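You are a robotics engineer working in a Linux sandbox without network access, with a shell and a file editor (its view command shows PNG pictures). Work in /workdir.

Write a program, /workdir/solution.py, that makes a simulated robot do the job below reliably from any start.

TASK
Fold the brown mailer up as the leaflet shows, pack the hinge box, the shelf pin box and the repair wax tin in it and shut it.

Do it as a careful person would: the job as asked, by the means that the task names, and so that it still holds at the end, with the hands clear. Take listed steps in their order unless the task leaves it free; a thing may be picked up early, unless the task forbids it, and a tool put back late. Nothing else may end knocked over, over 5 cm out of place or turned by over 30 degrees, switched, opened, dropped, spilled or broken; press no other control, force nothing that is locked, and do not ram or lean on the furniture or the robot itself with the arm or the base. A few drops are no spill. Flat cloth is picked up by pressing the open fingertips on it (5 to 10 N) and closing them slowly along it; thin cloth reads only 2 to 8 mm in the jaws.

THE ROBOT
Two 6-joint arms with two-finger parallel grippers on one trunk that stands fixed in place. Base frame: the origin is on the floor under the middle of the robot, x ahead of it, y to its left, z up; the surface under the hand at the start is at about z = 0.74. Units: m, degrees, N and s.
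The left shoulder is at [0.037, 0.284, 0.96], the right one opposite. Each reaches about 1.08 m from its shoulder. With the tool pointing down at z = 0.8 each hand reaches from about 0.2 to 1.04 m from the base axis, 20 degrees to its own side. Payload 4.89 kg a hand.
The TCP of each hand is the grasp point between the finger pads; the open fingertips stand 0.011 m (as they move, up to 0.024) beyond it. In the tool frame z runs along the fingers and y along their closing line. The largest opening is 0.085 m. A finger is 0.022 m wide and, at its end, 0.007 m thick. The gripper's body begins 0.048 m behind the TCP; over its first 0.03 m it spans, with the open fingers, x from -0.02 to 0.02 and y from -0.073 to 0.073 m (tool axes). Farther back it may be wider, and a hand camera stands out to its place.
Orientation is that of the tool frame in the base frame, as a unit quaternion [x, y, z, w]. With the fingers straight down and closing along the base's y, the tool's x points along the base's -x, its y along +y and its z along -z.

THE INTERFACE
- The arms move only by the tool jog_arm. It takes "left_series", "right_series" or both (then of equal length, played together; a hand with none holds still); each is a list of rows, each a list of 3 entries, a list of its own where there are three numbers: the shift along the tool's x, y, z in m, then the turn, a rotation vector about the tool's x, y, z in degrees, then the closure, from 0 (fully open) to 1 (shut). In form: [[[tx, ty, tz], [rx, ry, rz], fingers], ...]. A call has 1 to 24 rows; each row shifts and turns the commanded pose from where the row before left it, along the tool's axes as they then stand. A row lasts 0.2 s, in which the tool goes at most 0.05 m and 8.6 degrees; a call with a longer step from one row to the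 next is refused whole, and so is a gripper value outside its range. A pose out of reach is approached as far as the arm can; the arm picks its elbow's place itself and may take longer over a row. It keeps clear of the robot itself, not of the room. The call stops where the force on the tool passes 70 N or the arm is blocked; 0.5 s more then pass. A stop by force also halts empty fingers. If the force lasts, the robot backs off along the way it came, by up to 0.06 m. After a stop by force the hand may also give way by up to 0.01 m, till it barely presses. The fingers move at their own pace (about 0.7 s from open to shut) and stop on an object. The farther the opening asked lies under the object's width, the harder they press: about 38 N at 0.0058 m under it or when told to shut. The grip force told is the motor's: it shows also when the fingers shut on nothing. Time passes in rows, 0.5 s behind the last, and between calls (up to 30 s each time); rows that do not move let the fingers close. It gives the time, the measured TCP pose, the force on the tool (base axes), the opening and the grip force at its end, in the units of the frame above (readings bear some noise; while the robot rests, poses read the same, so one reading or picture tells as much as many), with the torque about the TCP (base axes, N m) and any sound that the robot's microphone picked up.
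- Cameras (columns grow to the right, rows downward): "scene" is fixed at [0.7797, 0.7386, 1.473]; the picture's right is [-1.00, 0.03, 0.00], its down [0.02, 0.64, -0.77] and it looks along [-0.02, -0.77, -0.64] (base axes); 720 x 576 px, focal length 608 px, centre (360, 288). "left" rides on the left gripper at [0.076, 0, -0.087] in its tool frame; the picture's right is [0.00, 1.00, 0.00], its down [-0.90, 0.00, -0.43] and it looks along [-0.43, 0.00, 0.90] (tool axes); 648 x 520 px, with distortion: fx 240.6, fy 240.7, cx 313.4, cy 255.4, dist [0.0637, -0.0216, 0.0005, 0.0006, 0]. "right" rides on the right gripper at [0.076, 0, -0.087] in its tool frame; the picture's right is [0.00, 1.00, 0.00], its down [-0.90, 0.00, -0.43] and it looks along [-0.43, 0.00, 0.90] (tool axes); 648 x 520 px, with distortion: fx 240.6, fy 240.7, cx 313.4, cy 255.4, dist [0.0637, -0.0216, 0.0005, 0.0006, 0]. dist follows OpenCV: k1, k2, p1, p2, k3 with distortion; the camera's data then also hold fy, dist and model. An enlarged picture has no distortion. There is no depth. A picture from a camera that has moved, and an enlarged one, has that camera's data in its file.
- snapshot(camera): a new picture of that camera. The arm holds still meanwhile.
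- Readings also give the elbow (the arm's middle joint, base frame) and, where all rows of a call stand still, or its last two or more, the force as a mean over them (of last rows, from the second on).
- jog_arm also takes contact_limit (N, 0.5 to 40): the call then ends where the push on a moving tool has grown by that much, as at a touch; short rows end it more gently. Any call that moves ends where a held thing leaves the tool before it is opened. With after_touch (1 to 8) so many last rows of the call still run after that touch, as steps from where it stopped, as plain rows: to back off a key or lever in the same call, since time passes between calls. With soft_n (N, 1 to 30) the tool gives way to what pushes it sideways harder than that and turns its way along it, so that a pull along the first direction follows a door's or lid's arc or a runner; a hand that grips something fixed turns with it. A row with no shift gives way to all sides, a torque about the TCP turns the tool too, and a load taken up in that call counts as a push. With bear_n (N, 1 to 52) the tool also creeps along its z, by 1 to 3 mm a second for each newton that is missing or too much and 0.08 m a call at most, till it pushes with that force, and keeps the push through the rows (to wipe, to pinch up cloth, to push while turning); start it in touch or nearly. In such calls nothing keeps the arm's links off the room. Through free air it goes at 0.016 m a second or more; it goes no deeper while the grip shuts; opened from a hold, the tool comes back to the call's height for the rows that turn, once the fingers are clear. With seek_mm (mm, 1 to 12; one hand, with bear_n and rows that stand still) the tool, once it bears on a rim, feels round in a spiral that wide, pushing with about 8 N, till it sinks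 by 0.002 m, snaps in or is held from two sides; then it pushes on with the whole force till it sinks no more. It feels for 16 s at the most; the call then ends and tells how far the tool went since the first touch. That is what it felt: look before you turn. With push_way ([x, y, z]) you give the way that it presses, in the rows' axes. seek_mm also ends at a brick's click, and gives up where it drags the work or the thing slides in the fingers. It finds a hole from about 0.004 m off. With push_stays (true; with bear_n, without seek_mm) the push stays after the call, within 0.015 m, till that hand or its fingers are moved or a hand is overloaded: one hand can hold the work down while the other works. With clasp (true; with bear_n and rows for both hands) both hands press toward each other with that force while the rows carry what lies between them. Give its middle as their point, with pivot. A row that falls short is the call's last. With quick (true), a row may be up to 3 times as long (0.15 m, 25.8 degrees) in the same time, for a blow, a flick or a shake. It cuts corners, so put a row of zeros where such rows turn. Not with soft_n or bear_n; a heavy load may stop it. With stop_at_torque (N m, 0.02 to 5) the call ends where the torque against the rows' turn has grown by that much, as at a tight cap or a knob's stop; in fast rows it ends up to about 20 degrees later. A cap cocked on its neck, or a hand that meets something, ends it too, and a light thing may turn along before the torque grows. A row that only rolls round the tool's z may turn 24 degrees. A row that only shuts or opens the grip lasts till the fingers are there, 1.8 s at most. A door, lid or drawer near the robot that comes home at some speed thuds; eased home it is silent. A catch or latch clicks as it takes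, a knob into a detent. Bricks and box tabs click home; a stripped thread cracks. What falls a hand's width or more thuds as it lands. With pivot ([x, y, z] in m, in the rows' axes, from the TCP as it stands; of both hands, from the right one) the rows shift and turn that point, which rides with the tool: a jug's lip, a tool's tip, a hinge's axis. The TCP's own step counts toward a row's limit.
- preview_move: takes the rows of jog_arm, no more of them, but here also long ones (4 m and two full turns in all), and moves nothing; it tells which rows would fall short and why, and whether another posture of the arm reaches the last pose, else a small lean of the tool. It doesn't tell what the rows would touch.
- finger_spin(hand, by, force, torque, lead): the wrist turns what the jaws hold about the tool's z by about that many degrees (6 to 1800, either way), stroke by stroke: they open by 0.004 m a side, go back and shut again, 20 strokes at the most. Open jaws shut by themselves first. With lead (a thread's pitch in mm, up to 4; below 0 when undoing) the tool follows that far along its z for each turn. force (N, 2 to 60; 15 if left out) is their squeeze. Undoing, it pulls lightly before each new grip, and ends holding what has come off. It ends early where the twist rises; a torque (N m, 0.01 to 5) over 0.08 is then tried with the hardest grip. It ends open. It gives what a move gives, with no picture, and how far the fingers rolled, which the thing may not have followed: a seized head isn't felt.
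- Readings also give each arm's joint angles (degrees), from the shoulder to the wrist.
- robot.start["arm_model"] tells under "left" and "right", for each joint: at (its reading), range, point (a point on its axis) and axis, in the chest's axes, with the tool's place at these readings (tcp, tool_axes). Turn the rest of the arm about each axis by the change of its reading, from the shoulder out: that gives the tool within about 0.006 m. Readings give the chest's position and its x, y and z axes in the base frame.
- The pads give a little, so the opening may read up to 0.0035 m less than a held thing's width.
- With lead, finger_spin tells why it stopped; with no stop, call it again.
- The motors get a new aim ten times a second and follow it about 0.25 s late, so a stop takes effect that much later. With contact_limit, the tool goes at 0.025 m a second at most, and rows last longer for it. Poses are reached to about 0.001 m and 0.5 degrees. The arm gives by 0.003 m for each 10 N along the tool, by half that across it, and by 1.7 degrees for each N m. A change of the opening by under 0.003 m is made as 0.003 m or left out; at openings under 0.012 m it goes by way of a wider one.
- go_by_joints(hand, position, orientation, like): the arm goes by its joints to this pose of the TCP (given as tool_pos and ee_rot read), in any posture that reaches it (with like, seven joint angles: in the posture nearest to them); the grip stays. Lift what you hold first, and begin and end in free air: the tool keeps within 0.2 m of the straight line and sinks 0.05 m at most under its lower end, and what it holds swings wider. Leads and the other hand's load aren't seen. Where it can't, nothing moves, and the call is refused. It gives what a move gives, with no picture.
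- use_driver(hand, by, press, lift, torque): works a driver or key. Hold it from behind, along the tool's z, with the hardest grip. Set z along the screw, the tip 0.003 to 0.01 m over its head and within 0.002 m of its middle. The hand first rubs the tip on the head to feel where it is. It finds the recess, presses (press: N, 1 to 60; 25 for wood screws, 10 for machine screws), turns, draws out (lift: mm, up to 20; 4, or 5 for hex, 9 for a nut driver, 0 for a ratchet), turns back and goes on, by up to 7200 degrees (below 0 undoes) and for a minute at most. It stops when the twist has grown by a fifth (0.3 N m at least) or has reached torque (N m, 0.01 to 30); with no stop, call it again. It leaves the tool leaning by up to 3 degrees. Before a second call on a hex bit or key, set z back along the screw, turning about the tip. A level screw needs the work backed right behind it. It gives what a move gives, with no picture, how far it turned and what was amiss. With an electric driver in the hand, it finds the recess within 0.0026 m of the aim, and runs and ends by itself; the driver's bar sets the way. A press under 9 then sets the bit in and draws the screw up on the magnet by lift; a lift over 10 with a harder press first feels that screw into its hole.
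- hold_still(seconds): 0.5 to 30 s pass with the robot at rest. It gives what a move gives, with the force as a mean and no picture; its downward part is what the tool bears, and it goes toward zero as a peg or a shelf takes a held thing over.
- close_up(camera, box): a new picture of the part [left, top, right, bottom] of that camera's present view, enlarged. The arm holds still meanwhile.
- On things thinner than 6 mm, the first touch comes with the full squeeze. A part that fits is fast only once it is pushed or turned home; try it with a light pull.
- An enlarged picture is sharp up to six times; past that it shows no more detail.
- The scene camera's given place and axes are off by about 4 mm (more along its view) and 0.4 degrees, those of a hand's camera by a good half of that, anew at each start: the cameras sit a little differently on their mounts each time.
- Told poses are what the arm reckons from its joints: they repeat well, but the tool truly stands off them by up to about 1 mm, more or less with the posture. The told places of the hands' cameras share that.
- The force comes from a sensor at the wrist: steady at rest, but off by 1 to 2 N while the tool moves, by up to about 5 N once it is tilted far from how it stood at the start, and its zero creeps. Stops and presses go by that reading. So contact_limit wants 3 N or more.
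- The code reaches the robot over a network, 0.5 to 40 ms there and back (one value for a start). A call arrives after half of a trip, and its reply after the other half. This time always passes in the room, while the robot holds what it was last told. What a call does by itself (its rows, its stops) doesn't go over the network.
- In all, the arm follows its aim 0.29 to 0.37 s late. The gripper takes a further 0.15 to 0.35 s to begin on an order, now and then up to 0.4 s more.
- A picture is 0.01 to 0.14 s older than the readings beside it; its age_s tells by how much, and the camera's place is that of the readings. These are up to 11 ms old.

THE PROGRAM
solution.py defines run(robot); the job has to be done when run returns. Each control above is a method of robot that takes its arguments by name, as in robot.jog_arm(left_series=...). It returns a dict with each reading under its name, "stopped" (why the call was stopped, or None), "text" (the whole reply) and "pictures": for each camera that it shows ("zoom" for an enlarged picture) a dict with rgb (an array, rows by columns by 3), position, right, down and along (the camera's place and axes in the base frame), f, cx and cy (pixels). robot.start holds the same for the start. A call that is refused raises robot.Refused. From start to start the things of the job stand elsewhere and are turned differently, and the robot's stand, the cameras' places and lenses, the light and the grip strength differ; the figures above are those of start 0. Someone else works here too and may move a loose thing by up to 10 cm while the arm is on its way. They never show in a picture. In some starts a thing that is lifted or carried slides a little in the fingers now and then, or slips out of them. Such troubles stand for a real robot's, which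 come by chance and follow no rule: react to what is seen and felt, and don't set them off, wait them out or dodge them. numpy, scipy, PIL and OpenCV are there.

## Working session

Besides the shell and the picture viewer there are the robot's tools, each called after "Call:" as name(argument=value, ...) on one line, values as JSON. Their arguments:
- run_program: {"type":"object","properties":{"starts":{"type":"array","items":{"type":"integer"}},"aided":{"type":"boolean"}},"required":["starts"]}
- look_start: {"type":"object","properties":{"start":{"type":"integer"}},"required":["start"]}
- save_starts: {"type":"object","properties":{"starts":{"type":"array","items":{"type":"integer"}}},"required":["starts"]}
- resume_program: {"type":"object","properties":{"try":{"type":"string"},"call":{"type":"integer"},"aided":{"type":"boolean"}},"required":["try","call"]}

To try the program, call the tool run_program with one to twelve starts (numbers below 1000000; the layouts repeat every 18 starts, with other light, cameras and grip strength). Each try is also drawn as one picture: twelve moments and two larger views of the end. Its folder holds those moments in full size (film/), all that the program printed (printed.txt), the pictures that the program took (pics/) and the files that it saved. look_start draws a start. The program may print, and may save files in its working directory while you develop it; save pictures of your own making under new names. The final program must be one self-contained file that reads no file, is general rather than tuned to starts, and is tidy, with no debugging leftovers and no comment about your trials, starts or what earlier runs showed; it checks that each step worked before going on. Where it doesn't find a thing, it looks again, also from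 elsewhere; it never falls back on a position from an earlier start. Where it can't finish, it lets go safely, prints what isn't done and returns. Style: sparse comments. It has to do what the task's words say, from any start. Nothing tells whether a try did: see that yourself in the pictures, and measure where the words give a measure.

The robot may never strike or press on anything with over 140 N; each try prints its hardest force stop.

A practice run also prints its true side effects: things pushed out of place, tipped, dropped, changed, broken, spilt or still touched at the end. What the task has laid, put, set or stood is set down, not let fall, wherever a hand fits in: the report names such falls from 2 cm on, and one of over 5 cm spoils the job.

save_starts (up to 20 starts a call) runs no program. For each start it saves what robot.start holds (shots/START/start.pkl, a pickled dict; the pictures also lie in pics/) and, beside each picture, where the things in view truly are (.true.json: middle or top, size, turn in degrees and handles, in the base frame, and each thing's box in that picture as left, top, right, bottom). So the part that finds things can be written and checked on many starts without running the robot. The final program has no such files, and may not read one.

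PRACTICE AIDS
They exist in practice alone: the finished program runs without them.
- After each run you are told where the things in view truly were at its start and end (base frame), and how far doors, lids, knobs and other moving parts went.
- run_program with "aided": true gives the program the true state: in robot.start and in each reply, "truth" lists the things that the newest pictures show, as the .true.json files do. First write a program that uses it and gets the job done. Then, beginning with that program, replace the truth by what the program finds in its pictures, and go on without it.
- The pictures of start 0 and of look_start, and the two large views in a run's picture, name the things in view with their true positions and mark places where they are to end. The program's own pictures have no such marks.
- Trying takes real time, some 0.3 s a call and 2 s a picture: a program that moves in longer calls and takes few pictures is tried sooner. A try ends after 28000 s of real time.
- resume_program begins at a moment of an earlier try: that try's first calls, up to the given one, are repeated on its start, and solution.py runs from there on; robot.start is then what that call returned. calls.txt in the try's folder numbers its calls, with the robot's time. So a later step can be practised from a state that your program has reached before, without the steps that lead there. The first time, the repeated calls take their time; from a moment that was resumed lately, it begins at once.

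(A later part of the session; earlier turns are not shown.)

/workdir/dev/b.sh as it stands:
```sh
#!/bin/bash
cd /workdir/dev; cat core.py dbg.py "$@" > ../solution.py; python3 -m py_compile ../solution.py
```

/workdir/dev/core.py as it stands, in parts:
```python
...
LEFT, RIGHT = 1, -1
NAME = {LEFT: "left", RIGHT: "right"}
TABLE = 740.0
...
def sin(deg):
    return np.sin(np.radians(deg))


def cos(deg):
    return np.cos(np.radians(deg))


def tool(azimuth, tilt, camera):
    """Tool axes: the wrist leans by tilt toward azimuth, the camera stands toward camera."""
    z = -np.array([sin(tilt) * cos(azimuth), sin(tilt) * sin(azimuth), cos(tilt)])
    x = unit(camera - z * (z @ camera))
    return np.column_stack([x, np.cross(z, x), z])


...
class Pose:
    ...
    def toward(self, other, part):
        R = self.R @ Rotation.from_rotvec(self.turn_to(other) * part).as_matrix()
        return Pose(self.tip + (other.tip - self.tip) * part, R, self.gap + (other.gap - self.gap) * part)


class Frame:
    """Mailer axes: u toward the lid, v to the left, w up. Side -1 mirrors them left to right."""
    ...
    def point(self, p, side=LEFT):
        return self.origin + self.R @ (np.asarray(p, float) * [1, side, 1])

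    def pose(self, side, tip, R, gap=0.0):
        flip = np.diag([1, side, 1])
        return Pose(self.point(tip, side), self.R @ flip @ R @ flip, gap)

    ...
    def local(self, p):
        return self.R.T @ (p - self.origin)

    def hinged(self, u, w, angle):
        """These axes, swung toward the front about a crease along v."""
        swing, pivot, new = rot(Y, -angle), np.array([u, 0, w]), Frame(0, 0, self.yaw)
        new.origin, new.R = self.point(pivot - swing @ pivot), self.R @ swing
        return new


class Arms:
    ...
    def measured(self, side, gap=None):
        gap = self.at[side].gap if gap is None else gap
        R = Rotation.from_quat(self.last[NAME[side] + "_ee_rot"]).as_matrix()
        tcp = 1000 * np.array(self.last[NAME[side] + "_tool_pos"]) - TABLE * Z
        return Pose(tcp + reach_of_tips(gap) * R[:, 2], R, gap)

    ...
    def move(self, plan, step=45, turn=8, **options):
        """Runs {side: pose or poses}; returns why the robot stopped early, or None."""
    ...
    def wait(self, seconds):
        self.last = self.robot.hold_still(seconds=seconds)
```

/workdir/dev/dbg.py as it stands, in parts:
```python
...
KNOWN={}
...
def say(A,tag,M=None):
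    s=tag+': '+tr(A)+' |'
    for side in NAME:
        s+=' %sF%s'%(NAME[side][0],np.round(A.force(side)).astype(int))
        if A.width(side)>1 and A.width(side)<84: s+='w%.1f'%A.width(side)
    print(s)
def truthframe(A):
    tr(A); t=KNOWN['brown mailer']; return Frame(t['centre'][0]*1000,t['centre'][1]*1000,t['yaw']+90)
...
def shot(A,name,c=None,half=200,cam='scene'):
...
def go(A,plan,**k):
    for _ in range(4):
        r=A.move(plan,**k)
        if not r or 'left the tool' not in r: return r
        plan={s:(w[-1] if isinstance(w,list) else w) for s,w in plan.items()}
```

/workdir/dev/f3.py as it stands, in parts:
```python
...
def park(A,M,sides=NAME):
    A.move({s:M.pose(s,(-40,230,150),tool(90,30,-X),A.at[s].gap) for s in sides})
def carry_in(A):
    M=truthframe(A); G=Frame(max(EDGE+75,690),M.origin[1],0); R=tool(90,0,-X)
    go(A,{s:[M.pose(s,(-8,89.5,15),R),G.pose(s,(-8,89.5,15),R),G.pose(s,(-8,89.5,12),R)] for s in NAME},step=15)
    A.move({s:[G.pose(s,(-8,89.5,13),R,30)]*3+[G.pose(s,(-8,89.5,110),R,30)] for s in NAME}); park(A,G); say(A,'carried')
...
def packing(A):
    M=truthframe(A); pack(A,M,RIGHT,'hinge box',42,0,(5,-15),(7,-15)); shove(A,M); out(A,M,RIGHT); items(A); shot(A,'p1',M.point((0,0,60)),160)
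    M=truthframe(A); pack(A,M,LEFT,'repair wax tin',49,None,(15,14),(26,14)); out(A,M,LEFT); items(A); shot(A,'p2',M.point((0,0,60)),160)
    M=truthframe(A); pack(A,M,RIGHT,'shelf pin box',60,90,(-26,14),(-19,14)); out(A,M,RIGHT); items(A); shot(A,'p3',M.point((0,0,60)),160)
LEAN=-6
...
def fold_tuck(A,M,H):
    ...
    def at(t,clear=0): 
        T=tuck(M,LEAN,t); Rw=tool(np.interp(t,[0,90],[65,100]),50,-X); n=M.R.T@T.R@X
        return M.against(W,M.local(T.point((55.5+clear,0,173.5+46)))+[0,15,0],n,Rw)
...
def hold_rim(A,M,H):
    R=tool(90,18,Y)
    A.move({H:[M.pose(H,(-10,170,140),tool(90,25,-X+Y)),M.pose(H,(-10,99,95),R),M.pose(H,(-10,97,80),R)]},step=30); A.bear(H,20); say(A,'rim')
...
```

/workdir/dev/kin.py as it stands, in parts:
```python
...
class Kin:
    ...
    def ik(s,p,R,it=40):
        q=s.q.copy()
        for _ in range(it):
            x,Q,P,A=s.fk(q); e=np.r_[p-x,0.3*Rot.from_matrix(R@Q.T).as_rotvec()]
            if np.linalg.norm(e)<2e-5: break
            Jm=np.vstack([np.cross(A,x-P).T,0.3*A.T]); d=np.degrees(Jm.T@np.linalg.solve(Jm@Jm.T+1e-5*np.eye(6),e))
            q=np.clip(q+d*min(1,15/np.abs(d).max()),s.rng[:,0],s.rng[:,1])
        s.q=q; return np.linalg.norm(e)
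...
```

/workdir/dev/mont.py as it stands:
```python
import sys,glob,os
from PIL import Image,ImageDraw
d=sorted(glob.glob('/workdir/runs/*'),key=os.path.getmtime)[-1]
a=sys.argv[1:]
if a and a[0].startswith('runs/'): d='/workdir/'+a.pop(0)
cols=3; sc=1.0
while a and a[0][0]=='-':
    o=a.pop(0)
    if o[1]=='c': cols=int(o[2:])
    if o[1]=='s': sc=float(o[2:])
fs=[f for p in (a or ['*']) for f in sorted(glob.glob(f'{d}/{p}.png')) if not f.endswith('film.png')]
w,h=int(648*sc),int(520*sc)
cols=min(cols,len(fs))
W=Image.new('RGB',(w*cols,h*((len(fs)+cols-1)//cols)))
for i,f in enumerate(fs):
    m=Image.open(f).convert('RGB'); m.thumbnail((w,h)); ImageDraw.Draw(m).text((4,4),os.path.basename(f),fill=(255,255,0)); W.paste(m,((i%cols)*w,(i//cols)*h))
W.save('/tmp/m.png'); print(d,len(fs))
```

```bash
cd /workdir/dev; cat > q.py <<'E'
import numpy as np
exec(open('core.py').read())
from kin import Kin
np.set_printoptions(precision=0,suppress=True,linewidth=200)
def solve(side,M,poses,show=True):
    k=Kin(NAME[side]); a=M.pose(side,(-40,230,150),tool(90,30,-X))
    k.ik((a.tcp+TABLE*Z)/1000,a.R,300)
    for name,b in poses:
        worst=0
        for t in np.linspace(0,1,25)[1:]:
            p=a.toward(b,t); worst=max(worst,k.ik((p.tcp+TABLE*Z)/1000,p.R)*1000)
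        a=b
        if show: print(NAME[side],name,k.q,'err %.0f'%worst)
if __name__=='__main__':
    print(Kin('left').rng.T,Kin('right').rng.T)
    M=Frame(690,-40,0)
    for s in NAME:
      for cam in (Z,-Z):
        solve(s,M,[('cam%d a%d'%(cam[2],a),M.pose(s,(54-30*sin(a),82+30*cos(a),122),tool(90+a,55,cam))) for a in (0,45,70,90)])
E
python3 q.py
```

```text
[[-170.  -95.    2.  -66. -170. -175.]
 [ 170.  112.  164.  273.  170.  175.]] [[-170.  -95.    2.  -66. -170. -175.]
 [ 170.  112.  164.  273.  170.  175.]]
left cam1 a0 [ -0.  43.  88. 131.  35.  89.] err 0
left cam1 a45 [  8.  40. 111. 200.  60. 156.] err 0
left cam1 a70 [ 19.  41. 111. 207.  89. 175.] err 22
left cam1 a90 [ 28.  43. 105. 200. 112. 175.] err 113
left cam-1 a0 [ -0.  43.  88. 131.  35. -91.] err 0
left cam-1 a45 [  8.  40. 111. 200.  60. -24.] err 0
left cam-1 a70 [ 19.  41. 111. 207.  89.  -1.] err 0
left cam-1 a90 [ 27.  43. 105. 200. 112.  17.] err 0
right cam1 a0 [ -7.  40.  90. 120.  36.  78.] err 0
right cam1 a45 [ -1.  38. 116. 198.  54. 149.] err 0
right cam1 a70 [ 10.  39. 118. 211.  82. 174.] err 0
right cam1 a90 [ 20.  40. 113. 207. 106. 175.] err 87
right cam-1 a0 [  -7.   40.   90.  120.   36. -102.] err 0
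right cam-1 a45 [ -1.  38. 116. 198.  54. -31.] err 0
right cam-1 a70 [ 10.  39. 118. 211.  82.  -6.] err 0
right cam-1 a90 [ 20.  40. 113. 207. 106.  12.] err 0
```

```bash
cd /workdir/dev; cat > x1.py <<'E'
def run(robot):
    A=Arms(robot); say(A,'start')
    KNOWN.update({'hinge box':dict(centre=[.736,-.416,.749],yaw=-179,tilt=0),'shelf pin box':dict(centre=[.815,-.347,.748],yaw=-83,tilt=0),'repair wax tin':dict(centre=[.722,.277,.748],yaw=0,tilt=0)})
    for s in NAME: A.at[s]=A.measured(s,0)
    carry_in(A); packing(A); fold_tuck(A,truthframe(A),RIGHT)
E
./b.sh f3.py x1.py
```

```text
(no output)
```

Call:
resume_program(try="runs/026_start0", call=127, aided=true)

```text
start 0: the program ran to its end; ended at 349 s after 43 calls; force stops 0; side effects: none; picture: runs/027_start0/film.png
truly, at the start (base frame, m): brown mailer middle [0.694, -0.069, 0.741], turned -90.0 degrees; hinge box middle [0.736, -0.416, 0.749], turned -179.0 degrees; brown mailer inside top [0.698, -0.069, 0.743], turned -90.0 degrees; shelf pin box middle [0.815, -0.347, 0.748], turned -83.0 degrees; repair wax tin middle [0.722, 0.277, 0.748], turned -57.0 degrees; brown mailer left inner wall middle [0.695, 0.131, 0.741], turned to 0.0 degrees (shut 90.0, open 0.0); brown mailer left wall top middle [0.695, 0.095, 0.741], turned to 0.0 degrees (shut 90.0, open 0.0); brown mailer left outer wall middle [0.695, 0.058, 0.741], turned to -0.0 degrees (shut 90.0, open 0.0); brown mailer left front ear middle [0.608, 0.045, 0.741], turned to -0.0 degrees (shut 90.0, open 0.0); brown mailer left back ear middle [0.781, 0.045, 0.741], turned to 0.0 degrees (shut 90.0, open 0.0); brown mailer front wall middle [0.607, -0.069, 0.741], turned to -0.0 degrees (shut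 90.0, open 0.0); brown mailer right inner wall middle [0.694, -0.269, 0.741], turned to 0.0 degrees (shut 90.0, open 0.0); brown mailer left lid wing middle [0.868, 0.038, 0.741], turned to 0.0 degrees (shut 90.0, open 0.0); brown mailer right wall top middle [0.694, -0.233, 0.741], turned to 0.0 degrees (shut 90.0, open 0.0); brown mailer back wall middle [0.782, -0.069, 0.741], turned to -0.0 degrees (shut 90.0, open 0.0); brown mailer right outer wall middle [0.694, -0.196, 0.741], turned to -0.0 degrees (shut 90.0, open 0.0)
truly, at the end (base frame, m): brown mailer middle [0.696, -0.078, 0.741], turned -90.0 degrees; hinge box middle [0.703, -0.124, 0.752], turned 179.0 degrees; brown mailer inside top [0.7, -0.078, 0.743], turned -90.0 degrees; shelf pin box middle [0.672, -0.061, 0.751], turned -90.0 degrees; repair wax tin middle [0.72, -0.063, 0.751], turned -56.0 degrees; brown mailer right lid wing middle [0.755, -0.184, 0.861], turned to 0.3 degrees (shut 90.0, open 0.0); brown mailer lid middle [0.755, -0.078, 0.861], turned to -6.0 degrees (shut 90.0, open 0.0); brown mailer tuck flap middle [0.736, -0.078, 0.93], turned to 61.1 degrees (shut 90.0, open 0.0); brown mailer right wall top middle [0.696, -0.168, 0.809], turned to 81.0 degrees (shut 90.0, open 0.0); brown mailer right back ear middle [0.726, -0.168, 0.774], turned to 89.5 degrees (shut 90.0, open 0.0); brown mailer right inner wall middle [0.696, -0.164, 0.777], turned to 98.4 degrees (shut 90.0, open 0.0); brown mailer right outer wall middle [0.696, -0.171, 0.775], turned to 89.7 degrees (shut 90.0, open 0.0); brown mailer back wall middle [0.75, -0.078, 0.775], turned to 90.0 degrees (shut 90.0, open 0.0); brown mailer right front ear middle [0.666, -0.168, 0.773], turned to 89.5 degrees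 (shut 90.0, open 0.0); brown mailer left lid wing middle [0.755, 0.029, 0.861], turned to 0.7 degrees (shut 90.0, open 0.0); brown mailer front wall middle [0.642, -0.078, 0.775], turned to 91.0 degrees (shut 90.0, open 0.0)
truly, parts that move: brown mailer left inner wall turns from 90 (shut) to 0 (open) degrees: 0 at the start, 0 to 110.2 on the way, 101.4 at the end; brown mailer left wall top turns from 90 (shut) to 0 (open) degrees: 0 at the start, 0 to 97.9 on the way, 78.3 at the end; brown mailer left outer wall turns from 90 (shut) to 0 (open) degrees: -0 at the start, -0 to 90.5 on the way, 89.7 at the end; brown mailer left front ear turns from 90 (shut) to 0 (open) degrees: -0 at the start, -0 to 95.1 on the way, 89.5 at the end; brown mailer left back ear turns from 90 (shut) to 0 (open) degrees: 0 at the start, 0 to 92.5 on the way, 89.5 at the end; brown mailer front wall turns from 90 (shut) to 0 (open) degrees: -0 at the start, -0 to 91.1 on the way, 91 at the end; brown mailer right inner wall turns from 90 (shut) to 0 (open) degrees: 0 at the start, 0 to 100.2 on the way, 98.4 at the end; brown mailer left lid wing turns from 90 (shut) to 0 (open) degrees: 0 at the start, 0 to 0.7 on the way, 0.7 at the end
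.1 -1.4]
in: M(691,-68,0) y0 t0 B=88 F=91 Lbe=90 Li=103 Lo=90 Rbe=90 Rfe=90 Ri=98 Ro=90 Rt=81 lid=-8 | lF[ 1 -1  0]w30.1 rF[0 0 0]w41.5
down: M(691,-68,0) y0 t0 B=88 F=91 Lbe=90 Lfe=90 Li=102 Lo=90 Rbe=90 Rfe=90 Ri=98 Ro=90 Rt=81 | lF[ 1 -1  0]w30.1 rF[0 0 3]w41.5
let go: M(691,-68,0) y0 t0 B=88 F=91 Li=102 Lo=90 Lt=77 Rbe=90 Rfe=90 Ri=98 Ro=90 Rt=81 lid=-8 | lF[ 1 -2  0]w30.1 rF[0 0 0]w47.1
shoved: M(691,-77,0) y0 t0 B=88 F=91 Lbe=90 Lfe=90 Li=102 Lo=90 Rbe=90 Rfe=90 Ri=98 Ro=90 Rt=81 | lF[ 0 -1  0]w30.1 rF[0 1 1]
 hin [  7. -45.  12.] y179 t0 she [ 124. -270.    8.] y-83 t0 rep [ 31. 354.   8.] y-57 t0
[p1]: M(691,-77,0) y0 t0 Lfe=90 Li=102 Lo=90 Lt=77 Rbe=90 Rfe=90 Ri=98 Ro=90 Rt=81 | lF[0 0 0]w30.1 rF[0 0 1]
grip 17: M(691,-77,0) y0 t0 Lbe=90 Lo=90 Rbe=90 Rfe=90 Ri=98 Ro=90 Rt=81 lid=-8 | lF[0 0 0]w48.0 rF[0 0 0]
weight [-0.5 -0.4 -0.7]
in: M(691,-77,0) y0 t0 B=88 F=91 Lbe=90 Lfe=90 Li=102 Lo=90 Lt=77 Rbe=90 Ri=98 Ro=90 lid=-8 | lF[-2  0 -1]w48.0 rF[ 0 -1  0]
down: M(691,-77,0) y0 t0 B=88 F=91 Lbe=90 Lfe=90 Li=102 Lo=90 Lt=77 Rbe=90 Ri=98 Ro=90 lid=-8 | lF[-1 -1  0]w48.0 rF[0 0 0]
let go: M(691,-77,0) y0 t0 B=88 F=91 Lbe=90 Lfe=90 Li=102 Lo=90 Lt=78 Rbe=90 Ri=98 Rt=81 lid=-8 | lF[-1 -1 -1]w53.9 rF[0 0 0]
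 hin [  7. -47.  12.] y178 t0 she [ 124. -270.    8.] y-83 t0 rep [25. 15. 11.] y-56 t0
[p2]: M(691,-77,0) y0 t0 Lfe=90 Li=102 Lo=90 Lt=78 Rbe=90 Rfe=90 Ri=98 Ro=90 Rt=81 | lF[1 0 0]w53.9 rF[0 0 0]
grip 9: M(691,-77,0) y0 t0 Lbe=90 Lfe=90 Li=102 Lo=90 Lt=78 Rbe=90 Ri=98 Ro=90 Rt=81 | lF[1 0 0]w53.9 rF[0 0 1]w59.2
weight [ 0.2  0.5 -1.8]
in: M(696,-78,0) y0 t0 B=88 F=91 Lbe=90 Lfe=90 Li=102 Lo=90 Lt=78 Rfe=90 Ri=98 Ro=90 Rt=81 | lF[ 0  0 -1]w53.9 rF[-6  2 15]w59.5
down: M(696,-78,0) y0 t0 B=88 F=91 Lbe=90 Lfe=90 Li=102 Lo=90 Lt=78 Rfe=90 Ri=98 Ro=90 Rt=81 | lF[ 0  0 -1]w53.9 rF[-6  0 20]w59.5
let go: M(696,-78,0) y0 t0 B=88 F=91 Lbe=90 Lfe=90 Li=101 Lo=90 Lt=78 Rfe=90 Ri=98 Rt=81 lid=-8 | lF[ 1  0 -1]w53.9 rF[0 0 1]w63.5
 hin [  8. -46.  12.] y179 t0 she [-24.  17.  11.] y-90 t0 rep [25. 15. 11.] y-56 t0
[p3]: M(696,-78,0) y0 t0 Lfe=90 Li=101 Lo=90 Lt=78 Rbe=90 Rfe=90 Ri=98 Ro=90 Rt=81 | lF[ 2  1 -1]w53.9 rF[0 0 0]w63.5
lid held: M(696,-78,1) y0 t0 B=90 F=91 Rbe=90 Rfe=90 Ri=98 Ro=90 Rt=81 lid=-6 | lF[ 2  0 -1] rF[ 1 -1 -1]w2.8
[t1]: M(695,-79,1) y1 t0 B=90 Lt=78 Rbe=90 Rfe=90 Ri=98 Ro=90 Rt=81 T=119 lid=-6 | lF[ 1 -1  4] rF[ 0 -2 -1]w3.1
tuck: M(696,-78,1) y0 t0 B=90 F=91 Rbe=90 Rfe=90 Ri=98 Ro=90 Rt=81 T=61 lid=-6 | lF[ 0 -1  0]w29.5 rF[ 1 -2  0]w3.1
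```

```bash
cd /workdir; head -8 runs/027_start0/printed.txt | cut -c1-220; python3 dev/mont.py runs/027_start0 -c2 p1 p3 t1; cat runs/027_start0/calls.txt | tail -3
```

```text
start: M(607,-67,1) y-1 t0 F=91 Lbe=90 Lfe=90 Li=107 Lo=90 Lt=73 Rbe=90 Rfe=90 Ri=100 Ro=90 Rt=81 | lF[0 2 1]w9.3 rF[ 1 -2  1]w9.6
   ! resync left [ 0.4  1.3 -4.1]
   ! resync right [ 0.8 -2.3 -2.5]
carried: M(691,-68,0) y0 t0 Lbe=90 Lfe=90 Li=103 Lo=90 Lt=76 Rfe=90 Ri=98 Ro=90 Rt=81 | lF[0 0 0]w30.1 rF[0 0 0]w30.1
grip 11: M(691,-68,0) y0 t0 Lbe=90 Lfe=90 Li=103 Lo=90 Lt=76 Rbe=90 Ri=98 Ro=90 Rt=81 | lF[0 0 0]w30.1 rF[0 0 1]w41.5
weight [-0.2 -0.1 -1.4]
in: M(691,-68,0) y0 t0 B=88 F=91 Lbe=90 Li=103 Lo=90 Rbe=90 Rfe=90 Ri=98 Ro=90 Rt=81 lid=-8 | lF[ 1 -1  0]w30.1 rF[0 0 0]w41.5
down: M(691,-68,0) y0 t0 B=88 F=91 Lbe=90 Lfe=90 Li=102 Lo=90 Rbe=90 Rfe=90 Ri=98 Ro=90 Rt=81 | lF[ 1 -1  0]w30.1 rF[0 0 3]w41.5
/workdir/runs/027_start0 3
168 343.9 s close_up
169 346.9 s jog_arm
170 348.6 s jog_arm
```

View /tmp/m.png

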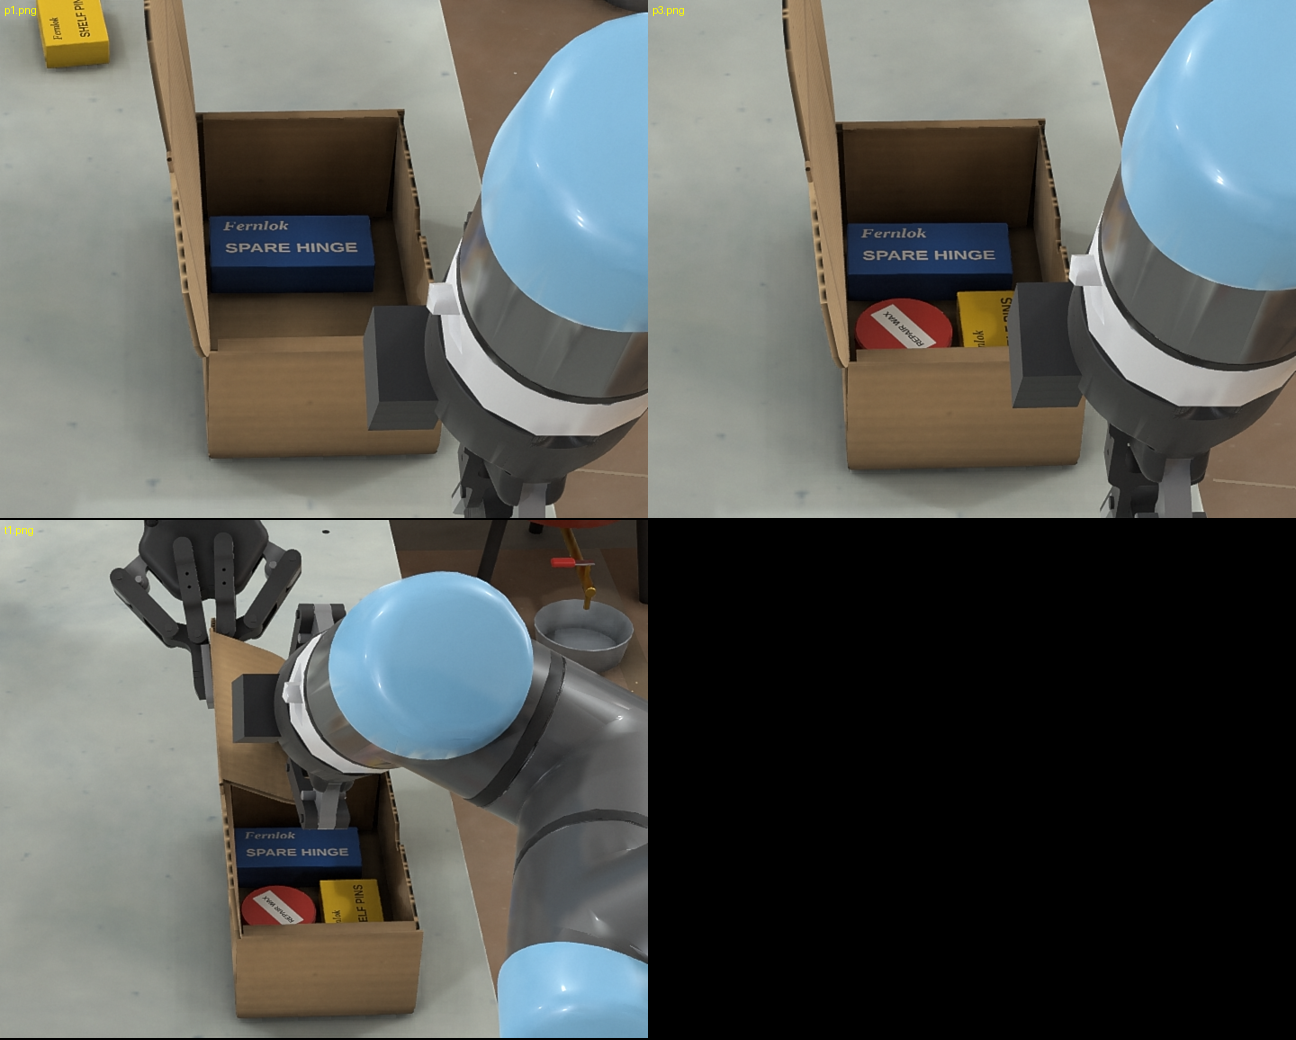

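```bash
cd /workdir/dev; cat > x2.py <<'E'
from q import *
for edge,y in ((690,-78),(690,0),(710,-40),(710,130),(690,130)):
  M=Frame(edge,y,0); print(edge,y)
  def lid(a): return M.hinged(54,68.5,a)
  def tuck(a,t): return lid(a).hinged(54,173.5,t)
  def vee(T,a,t,r=35): return tuck(a,t/2).pose(T,(54-r*sin(t/2)+1.5*cos(t/2),0,173.5),tool(0,90,Y),min(85,2*(r*cos(t/2)+1.5*sin(t/2))))
  for T in (LEFT,):
    solve(T,M,[('a%d t%d'%(a,t),vee(T,a,t)) for a,t in ((65,115),(46,115),(46,66),(35,66),(25,66))])
E
python3 x2.py
```

```text
690 -78
left a65 t115 [ 36.  43.  90. 160. 108. -59.] err 0
left a46 t115 [ 32.  43.  75. 129.  97. -59.] err 0
left a46 t66 [ 28.  51.  52.  93.  85. -63.] err 0
left a35 t66 [ 26.  62.  29.  71.  81. -66.] err 0
left a25 t66 [ 23. 112.   2. -66.  76. -67.] err 814
690 0
left a65 t115 [ 30.  38. 100. 167. 106. -64.] err 0
left a46 t115 [ 26.  37.  86. 135.  96. -65.] err 0
left a46 t66 [ 23.  44.  65.  99.  86. -68.] err 0
left a35 t66 [ 21.  53.  47.  79.  82. -70.] err 0
left a25 t66 [ 20.  66.  20.  56.  80. -73.] err 0
710 -40
left a65 t115 [ 32.  42.  92. 162. 107. -62.] err 0
left a46 t115 [ 28.  41.  77. 131.  96. -62.] err 0
left a46 t66 [ 25.  50.  54.  94.  85. -66.] err 0
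left a35 t66 [ 23.  61.  31.  71.  82. -68.] err 0
left a25 t66 [ 20. 112.   2. -66.  77. -70.] err 808
710 130
left a65 t115 [ 17.  33. 111. 175.  99. -75.] err 0
left a46 t115 [ 15.  31.  96. 140.  93. -76.] err 0
left a46 t66 [ 13.  38.  75. 103.  88. -77.] err 0
left a35 t66 [ 12.  46.  58.  83.  86. -79.] err 0
left a25 t66 [ 11.  56.  39.  63.  84. -81.] err 0
690 130
left a65 t115 [ 18.  31. 114. 177.  99. -75.] err 0
left a46 t115 [ 15.  29.  99. 141.  94. -75.] err 0
left a46 t66 [ 13.  36.  79. 104.  88. -77.] err 0
left a35 t66 [ 12.  43.  63.  85.  86. -79.] err 0
left a25 t66 [ 11.  52.  46.  67.  84. -80.] err 0
```

```bash
cd /workdir/dev; cat > x1.py <<'E'
def wings1(A,M):
    L=lid(M,LEAN)
    def pinch(s,a,gap=0,back=0):
        R=tool(90+a,55,-Z); return L.pose(s,np.array([54-30*sin(a),82+30*cos(a),122])-back*R[:,2],R,gap)
    A.move({s:[M.pose(s,(30,210,200),tool(90,45,-X),30),pinch(s,0,30,60)] for s in NAME}); A.move({s:[pinch(s,0,30)]+[pinch(s,0)]*3 for s in NAME},step=25); say(A,'wings held')
    go(A,{s:[pinch(s,a) for a in range(5,91,5)] for s in NAME}); shot(A,'w1',M.point((0,0,120)),200)
    go(A,{s:[pinch(s,a) for a in range(80,39,-10)] for s in NAME})
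    A.move({s:[pinch(s,42,24)]*3+[pinch(s,42,24,50)] for s in NAME},step=25); say(A,'released')
def wings2(A,M):
    L=lid(M,LEAN); R=tool(90,55,-Z)
    def fork(s,a,r=38):
        front=54-r*sin(a)+1.5*cos(a); return L.pose(s,((front+57)/2,82+r*cos(a)+1.5*sin(a)+6.3,120),R,57-front)
    A.move({s:[L.pose(s,(20,170,160),tool(105,55,-Z),24),fork(s,25)] for s in NAME})
    go(A,{s:[fork(s,a) for a in range(35,96,5)] for s in NAME}); shot(A,'w2',M.point((0,0,120)),200)
    go(A,{s:[fork(s,a) for a in range(100,163,4)] for s in NAME}); shot(A,'w3',M.point((0,0,120)),200)
    A.wait(3)
    A.move({s:[fork(s,a) for a in range(150,69,-10)]+[L.pose(s,(35,160,160),R,40),M.pose(s,(-10,220,190),tool(90,35,-X),30)] for s in NAME}); shot(A,'w4',M.point((0,0,120)),200)
def shut1(A,M,T):
    def push(a,clear=0,up=0):
        tilt=np.interp(a,[-6,46],[0,11]); return M.pose(T,M.local(lid(M,a).point((55.5+clear,0,160+up)))-42.5*np.array([cos(tilt),0,-sin(tilt)]),tool(0,tilt,Y),85)
    A.move({T:[M.pose(T,(0,130,240),tool(90,15,Y-X),85),push(LEAN,10,75)]}); A.move({T:push(LEAN,10)},step=20)
    for a0,a1 in ((-6,14),(18,30),(34,46)):
        go(A,{T:[push(a) for a in range(a0,a1+1,4)]}); say(A,'push %d'%a1)
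    shot(A,'v0',M.point((0,0,100)),180)
    A.move({T:[vee(M,T,46,66,28)]},step=4); say(A,'vee')
    go(A,{T:[vee(M,T,46,66+49*k,28) for k in np.linspace(0,1,10)]}); shot(A,'v1',M.point((0,0,100)),180)
    go(A,{T:[vee(M,T,a,115,28) for a in range(48,69,2)]}); shot(A,'v2',M.point((0,0,100)),180)
    A.move({T:[vee(M,T,68,115,28,more=16)]*3+[vee(M,T,68,115,28,more=16,back=50)]}); A.wait(3); shot(A,'v3',M.point((0,0,100)),180)
def run(robot):
    A=Arms(robot); say(A,'start'); M=truthframe(A)
    if type(robot).__name__=='Mock': park(A,M); shot(A,'0')
    else: A.move({RIGHT:lid(M,LEAN).pose(RIGHT,(54,160,218),tool(90,50,Z),40)})
    wings1(A,M); wings2(A,truthframe(A)); shut1(A,truthframe(A),LEFT)
E
./b.sh f3.py x1.py; python3 mock.py 2>&1 | cut -c1-200
```

```text
--- edge 583 y -69
    0           ik 0(1r) hands 375(1gg) table 153(1r) fore 131(1r) lim 60(1rj2) dq 6(1l) trunk 478(1r) elbow 104(1r)
    w1          ik 0(4l) hands 42(4gg) table 107(3r) fore 89(4l) lim 46(4rj2) dq 11(4l) trunk 319(4r) elbow 118(4r)
    w2          ik 0(7l) hands 75(5gg) table 105(7r) fore 104(5l) lim 46(6rj2) dq 15(7r) trunk 322(5r) elbow 118(6r)
    w3          ik 0(9r) hands 94(9gg) table 105(9r) fore 190(9l) lim 65(9lj1) dq 0(9l) trunk 481(9l) elbow 88(9r)
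    w4          ik 0(11l) hands 107(11gg) table 106(11r) fore 160(11r) lim 66(11lj1) dq 10(11l) trunk 481(11l) elbow 97(11r)
    v0          ik 0(12l) hands 151(16gg) table 167(16l) fore 102(13l) lim 39(12lj2) dq 6(12l) trunk 470(13l) elbow 96(12r)
    v1          ik 0(18l) hands 150(18gg) table 148(18l) fore 89(18l) lim 51(17lj2) dq 4(18l) trunk 457(18l) elbow 96(17r)
    v2          ik 0(19l) hands 150(19gg) table 101(19l) fore 65(19l) lim 60(19lj4) dq 3(19l) trunk 321(19l) elbow 96(19r)
    v3          ik 0(20l) hands 159(20gg) table 96(20l) fore 63(20l) lim 59(20lj4) dq 3(20l) trunk 321(20l) elbow 96(20r)
    end         ik 0() hands 999() table 999() fore 999() lim 999() dq 0() trunk 999() elbow 0()
calls 21 rows 181
```

Call:
resume_program(try="runs/027_start0", call=170, aided=true)

```text
start 0: the program ran to its end; ended at 412 s after 30 calls; force stops 0; side effects: spares lid is still touched; spares flap is still touched; picture: runs/028_start0/film.png
truly, at the start (base frame, m): brown mailer middle [0.694, -0.069, 0.741], turned -90.0 degrees; hinge box middle [0.736, -0.416, 0.749], turned -179.0 degrees; brown mailer inside top [0.698, -0.069, 0.743], turned -90.0 degrees; shelf pin box middle [0.815, -0.347, 0.748], turned -83.0 degrees; repair wax tin middle [0.722, 0.277, 0.748], turned -57.0 degrees; brown mailer left inner wall middle [0.695, 0.131, 0.741], turned to 0.0 degrees (shut 90.0, open 0.0); brown mailer left wall top middle [0.695, 0.095, 0.741], turned to 0.0 degrees (shut 90.0, open 0.0); brown mailer left outer wall middle [0.695, 0.058, 0.741], turned to -0.0 degrees (shut 90.0, open 0.0); brown mailer left front ear middle [0.608, 0.045, 0.741], turned to -0.0 degrees (shut 90.0, open 0.0); brown mailer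 left back ear middle [0.781, 0.045, 0.741], turned to 0.0 degrees (shut 90.0, open 0.0); brown mailer front wall middle [0.607, -0.069, 0.741], turned to -0.0 degrees (shut 90.0, open 0.0); brown mailer right inner wall middle [0.694, -0.269, 0.741], turned to 0.0 degrees (shut 90.0, open 0.0); brown mailer left lid wing middle [0.868, 0.038, 0.741], turned to 0.0 degrees (shut 90.0, open 0.0); brown mailer right wall top middle [0.694, -0.233, 0.741], turned to 0.0 degrees (shut 90.0, open 0.0); brown mailer back wall middle [0.782, -0.069, 0.741], turned to -0.0 degrees (shut 90.0, open 0.0); brown mailer right outer wall middle [0.694, -0.196, 0.741], turned to -0.0 degrees (shut 90.0, open 0.0)
truly, at the end (base frame, m): brown mailer middle [0.613, -0.076, 0.746], turned -91.0 degrees; hinge box middle [0.615, -0.124, 0.758], turned 177.0 degrees; brown mailer inside top [0.617, -0.076, 0.748], turned -91.0 degrees; shelf pin box middle [0.584, -0.059, 0.752], turned -90.0 degrees; repair wax tin middle [0.634, -0.061, 0.76], turned -57.0 degrees; brown mailer lid middle [0.645, -0.078, 0.872], turned to -0.2 degrees (shut 90.0, open 0.0); brown mailer tuck flap middle [0.607, -0.077, 0.917], turned to 93.6 degrees (shut 90.0, open 0.0); brown mailer left lid wing middle [0.623, 0.004, 0.868], turned to 92.0 degrees (shut 90.0, open 0.0); brown mailer right lid wing middle [0.619, -0.16, 0.868], turned to 87.8 degrees (shut 90.0, open 0.0); brown mailer back wall middle [0.66, -0.078, 0.788], turned to 91.0 degrees (shut 90.0, open 0.0); brown mailer left wall top middle [0.604, 0.014, 0.814], turned to 79.2 degrees (shut 90.0, open 0.0); brown mailer right wall top middle [0.6, -0.167, 0.812], turned to 81.0 degrees (shut 90.0, open 0.0); brown mailer front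 wall middle [0.555, -0.075, 0.771], turned to 91.0 degrees (shut 90.0, open 0.0); brown mailer left inner wall middle [0.609, 0.01, 0.782], turned to 100.1 degrees (shut 90.0, open 0.0); brown mailer right inner wall middle [0.606, -0.163, 0.78], turned to 98.3 degrees (shut 90.0, open 0.0); brown mailer right back ear middle [0.635, -0.167, 0.782], turned to 89.5 degrees (shut 90.0, open 0.0)
truly, parts that move: brown mailer left inner wall turns from 90 (shut) to 0 (open) degrees: 0 at the start, 0 to 107.3 on the way, 100.1 at the end; brown mailer left wall top turns from 90 (shut) to 0 (open) degrees: 0 at the start, 0 to 79.2 on the way, 79.2 at the end; brown mailer left outer wall turns from 90 (shut) to 0 (open) degrees: -0 at the start, -0 to 89.9 on the way, 89.7 at the end; brown mailer left front ear turns from 90 (shut) to 0 (open) degrees: -0 at the start, -0 to 89.5 on the way, 89.5 at the end; brown mailer left back ear turns from 90 (shut) to 0 (open) degrees: 0 at the start, 0 to 89.5 on the way, 89.5 at the end; brown mailer front wall turns from 90 (shut) to 0 (open) degrees: -0 at the start, -0 to 91 on the way, 91 at the end; brown mailer right inner wall turns from 90 (shut) to 0 (open) degrees: 0 at the start, 0 to 99.7 on the way, 98.3 at the end; brown mailer left lid wing turns from 90 (shut) to 0 (open) degrees: 0 at the start, -0.1 to 158.6 on the way, 92 at the end
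start: M(696,-78,0) y0 t0 B=90 F=91 Rbe=90 Rfe=90 Ri=98 Ro=90 Rt=81 T=61 lid=-6 | lF[ 0 -1  0]w29.5 rF[ 1 -1  0]w30.1
wings held: M(696,-78,1) y0 t0 Lbe=90 Li=101 Lo=90 Lt=78 Rbe=90 Ri=98 Ro=90 Rt=81 lid=-6 | lF[1 0 1]w2.8 rF[ 0 -1 -1]w2.8
[w1]: M(698,-77,0) y0 t0 Li=101 Lo=90 Lt=79 Lw=90 Rbe=90 Ri=98 Ro=90 Rt=81 Rw=90 T=61 lid=-6 | lF[-1 -1  3]w2.8 rF[-1 -1  2]w3.1
released: M(698,-77,0) y-1 t0 Lbe=90 Lfe=90 Li=101 Lo=90 Lt=79 Lw=42 Rbe=90 Ri=98 Ro=90 Rt=81 Rw=41 | lF[-1 -1  0]w23.9 rF[ 0 -1 -1]w23.9
   ! resync left [ 1.4  1.5 -1. ]
[w2]: M(694,-77,0) y-1 t0 Lbe=90 Li=101 Lo=90 Lt=79 Lw=93 Rbe=90 Ri=98 Ro=90 Rt=81 Rw=94 lid=-7 | lF[1 2 2]w41.2 rF[ 1 -4 -1]w41.2
   ! stopped in row 16 (right hand): the held thing left the tool; the commanded pose is now the measured one
[w3]: M(698,-78,0) y0 t0 Lbe=90 Li=100 Lt=79 Lw=159 Rbe=90 Ri=98 Ro=90 Rt=81 Rw=157 T=61 lid=-7 | lF[ 1 -1 -1]w16.4 rF[ 0 -1 -1]w17.7
[w4]: M(699,-78,0) y-1 t0 Lfe=90 Li=100 Lo=90 Lt=79 Lw=92 Rbe=90 Rfe=90 Ri=98 Ro=90 Rt=81 Rw=88 | lF[ 0  0 -1]w31.3 rF[1 0 0]w31.3
push 14: M(677,-78,1) y-1 t0 B=91 F=91 Li=100 Lo=90 Lt=79 Lw=92 Ri=98 Rt=81 Rw=88 T=61 lid=-2 | lF[1 1 0] rF[1 0 0]w31.3
push 30: M(653,-77,0) y-2 t0 B=91 F=91 Lbe=90 Li=100 Lt=79 Lw=92 Ri=98 Rt=81 Rw=88 T=61 lid=-2 | lF[1 0 0] rF[ 1 -1  0]w31.3
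push 46: M(633,-77,1) y-1 t0 B=91 F=91 Li=100 Lt=79 Lw=92 Rbe=90 Ri=98 Rt=81 Rw=88 T=61 lid=-2 | lF[2 0 0] rF[ 1 -1  0]w31.3
[v0]: M(633,-77,1) y-1 t0 B=91 F=91 Li=100 Lt=79 Lw=92 Rbe=90 Ri=98 Rt=81 Rw=88 T=61 lid=-2 | lF[2 0 0] rF[ 1 -1  0]w31.3
vee: M(622,-77,0) y-1 t0 B=90 Lbe=90 Li=100 Lt=79 Lw=92 Rbe=90 Ri=98 Rt=81 Rw=88 T=72 lid=-19 | lF[1 0 7]w67.6 rF[1 0 0]w31.3
[v1]: M(623,-78,1) y-1 t0 B=89 Lbe=90 Li=100 Lt=79 Lw=92 Rbe=90 Ri=98 Rt=81 Rw=88 T=90 lid=-11 | lF[-1  0  3]w68.5 rF[1 0 0]w31.3
[v2]: M(623,-78,1) y-1 t0 B=91 F=91 Lbe=90 Li=100 Lt=79 Lw=92 Ri=98 Rt=81 Rw=88 T=106 lid=5 | lF[-2  3 36]w70.4 rF[ 0 -1  0]w31.3
[v3]: M(613,-76,5) y-1 t9 B=91 F=91 Lbe=90 Li=100 Lt=79 Lw=92 Ri=98 Rt=81 Rw=88 T=94 | lF[-1 -1  0]w69.1 rF[1 0 0]w31.3
```

```bash
cd /workdir; cat > dev/pr.sh <<'E'
#!/bin/bash
# last run's print, without the settled panels
d=$(ls -dt /workdir/runs/*/ | head -1); sed -E 's/ (Lbe|Lfe|Rbe|Rfe|Lo|Ro)=(89|90|91)//g; s/ (Li|Ri|Lt|Rt)=[0-9]+//g' $d/printed.txt | cut -c1-${1:-170}
E
chmod +x dev/pr.sh; dev/pr.sh; python3 dev/mont.py -c4 -s0.75 'w*' 'v*'
```

```text
start: M(696,-78,0) y0 t0 B=90 F=91 T=61 lid=-6 | lF[ 0 -1  0]w29.5 rF[ 1 -1  0]w30.1
wings held: M(696,-78,1) y0 t0 lid=-6 | lF[1 0 1]w2.8 rF[ 0 -1 -1]w2.8
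[w1]: M(698,-77,0) y0 t0 Lw=90 Rw=90 T=61 lid=-6 | lF[-1 -1  3]w2.8 rF[-1 -1  2]w3.1
released: M(698,-77,0) y-1 t0 Lw=42 Rw=41 | lF[-1 -1  0]w23.9 rF[ 0 -1 -1]w23.9
   ! resync left [ 1.4  1.5 -1. ]
[w2]: M(694,-77,0) y-1 t0 Lw=93 Rw=94 lid=-7 | lF[1 2 2]w41.2 rF[ 1 -4 -1]w41.2
   ! stopped in row 16 (right hand): the held thing left the tool; the commanded pose is now the measured one
[w3]: M(698,-78,0) y0 t0 Lw=159 Rw=157 T=61 lid=-7 | lF[ 1 -1 -1]w16.4 rF[ 0 -1 -1]w17.7
[w4]: M(699,-78,0) y-1 t0 Lw=92 Rw=88 | lF[ 0  0 -1]w31.3 rF[1 0 0]w31.3
push 14: M(677,-78,1) y-1 t0 B=91 F=91 Lw=92 Rw=88 T=61 lid=-2 | lF[1 1 0] rF[1 0 0]w31.3
push 30: M(653,-77,0) y-2 t0 B=91 F=91 Lw=92 Rw=88 T=61 lid=-2 | lF[1 0 0] rF[ 1 -1  0]w31.3
push 46: M(633,-77,1) y-1 t0 B=91 F=91 Lw=92 Rw=88 T=61 lid=-2 | lF[2 0 0] rF[ 1 -1  0]w31.3
[v0]: M(633,-77,1) y-1 t0 B=91 F=91 Lw=92 Rw=88 T=61 lid=-2 | lF[2 0 0] rF[ 1 -1  0]w31.3
vee: M(622,-77,0) y-1 t0 B=90 Lw=92 Rw=88 T=72 lid=-19 | lF[1 0 7]w67.6 rF[1 0 0]w31.3
[v1]: M(623,-78,1) y-1 t0 B=89 Lw=92 Rw=88 T=90 lid=-11 | lF[-1  0  3]w68.5 rF[1 0 0]w31.3
[v2]: M(623,-78,1) y-1 t0 B=91 F=91 Lw=92 Rw=88 T=106 lid=5 | lF[-2  3 36]w70.4 rF[ 0 -1  0]w31.3
[v3]: M(613,-76,5) y-1 t9 B=91 F=91 Lw=92 Rw=88 T=94 | lF[-1 -1  0]w69.1 rF[1 0 0]w31.3
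/workdir/runs/028_start0 8
```

View /tmp/m.png

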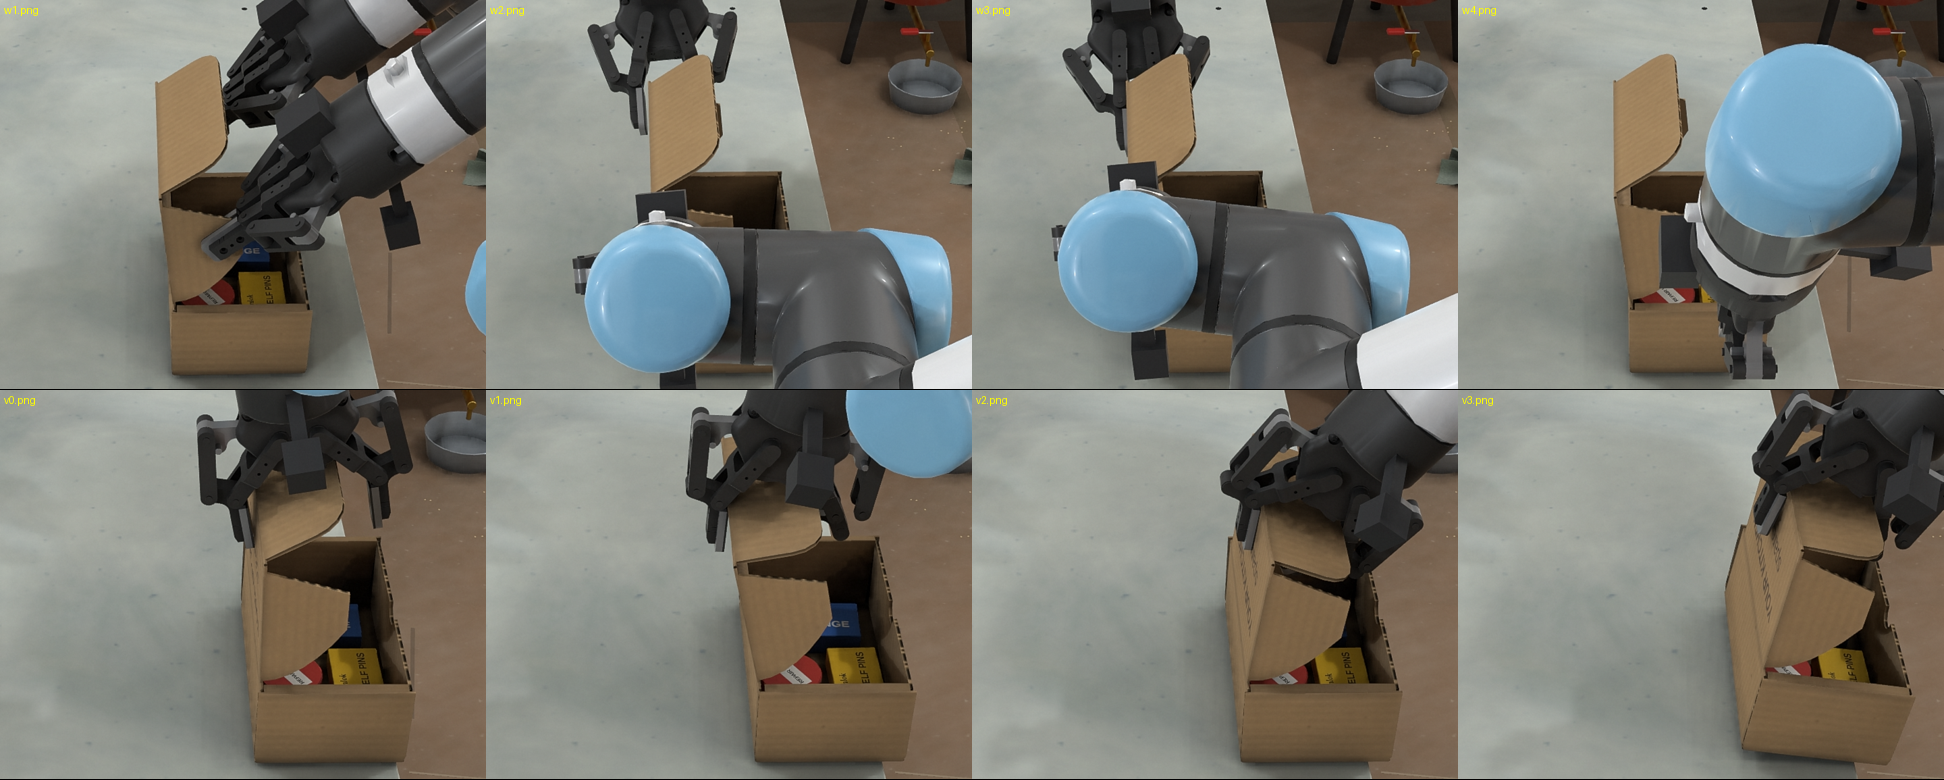

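```bash
cd /workdir/dev; sed -n '/17[0-9] /,$p' ../runs/028_start0/calls.txt | tail -32 | awk '{printf "%s:%s ",$1,$4}'; python3 - <<'E'
s=open('x1.py').read()
i=s.index('def run')
s=s[:i]+'''def run(robot):
    A=Arms(robot); say(A,'start'); M=truthframe(A)
    if type(robot).__name__=='Mock': park(A,M); shot(A,'0')
    hold_rim(A,M,RIGHT); shut1(A,truthframe(A),LEFT)
'''
open('x1.py','w').write(s)
E
./b.sh f3.py x1.py; python3 mock.py 2>&1 | cut -c1-200
```

```text
170:jog_arm 171:jog_arm 172:jog_arm 173:jog_arm 174:jog_arm 175:close_up 176:jog_arm 177:jog_arm 178:jog_arm 179:jog_arm 180:close_up 181:jog_arm 182:jog_arm 183:close_up 184:hold_still 185:jog_arm 186:close_up 187:jog_arm 188:jog_arm 189:jog_arm 190:jog_arm 191:jog_arm 192:close_up 193:jog_arm 194:jog_arm 195:close_up 196:jog_arm 197:close_up 198:jog_arm 199:hold_still 200:close_up --- edge 583 y -69
    0           ik 0(1r) hands 375(1gg) table 153(1r) fore 131(1r) lim 60(1rj2) dq 6(1l) trunk 478(1r) elbow 104(1r)
    v0          ik 0(4l) hands 33(8gg) table 112(2r) fore 102(5l) lim 39(4lj2) dq 6(4l) trunk 470(5l) elbow 103(2l)
    v1          ik 0(10l) hands 31(10gg) table 112(9r) fore 89(10l) lim 51(9lj2) dq 4(10l) trunk 457(10l) elbow 97(9r)
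    v2          ik 0(11l) hands 31(11gg) table 101(11l) fore 65(11l) lim 60(11lj4) dq 3(11l) trunk 321(11l) elbow 97(11r)
    v3          ik 0(12l) hands 59(12gg) table 96(12l) fore 63(12l) lim 59(12lj4) dq 3(12l) trunk 321(12l) elbow 97(12r)
    end         ik 0() hands 999() table 999() fore 999() lim 999() dq 0() trunk 999() elbow 0()
calls 13 rows 90
```

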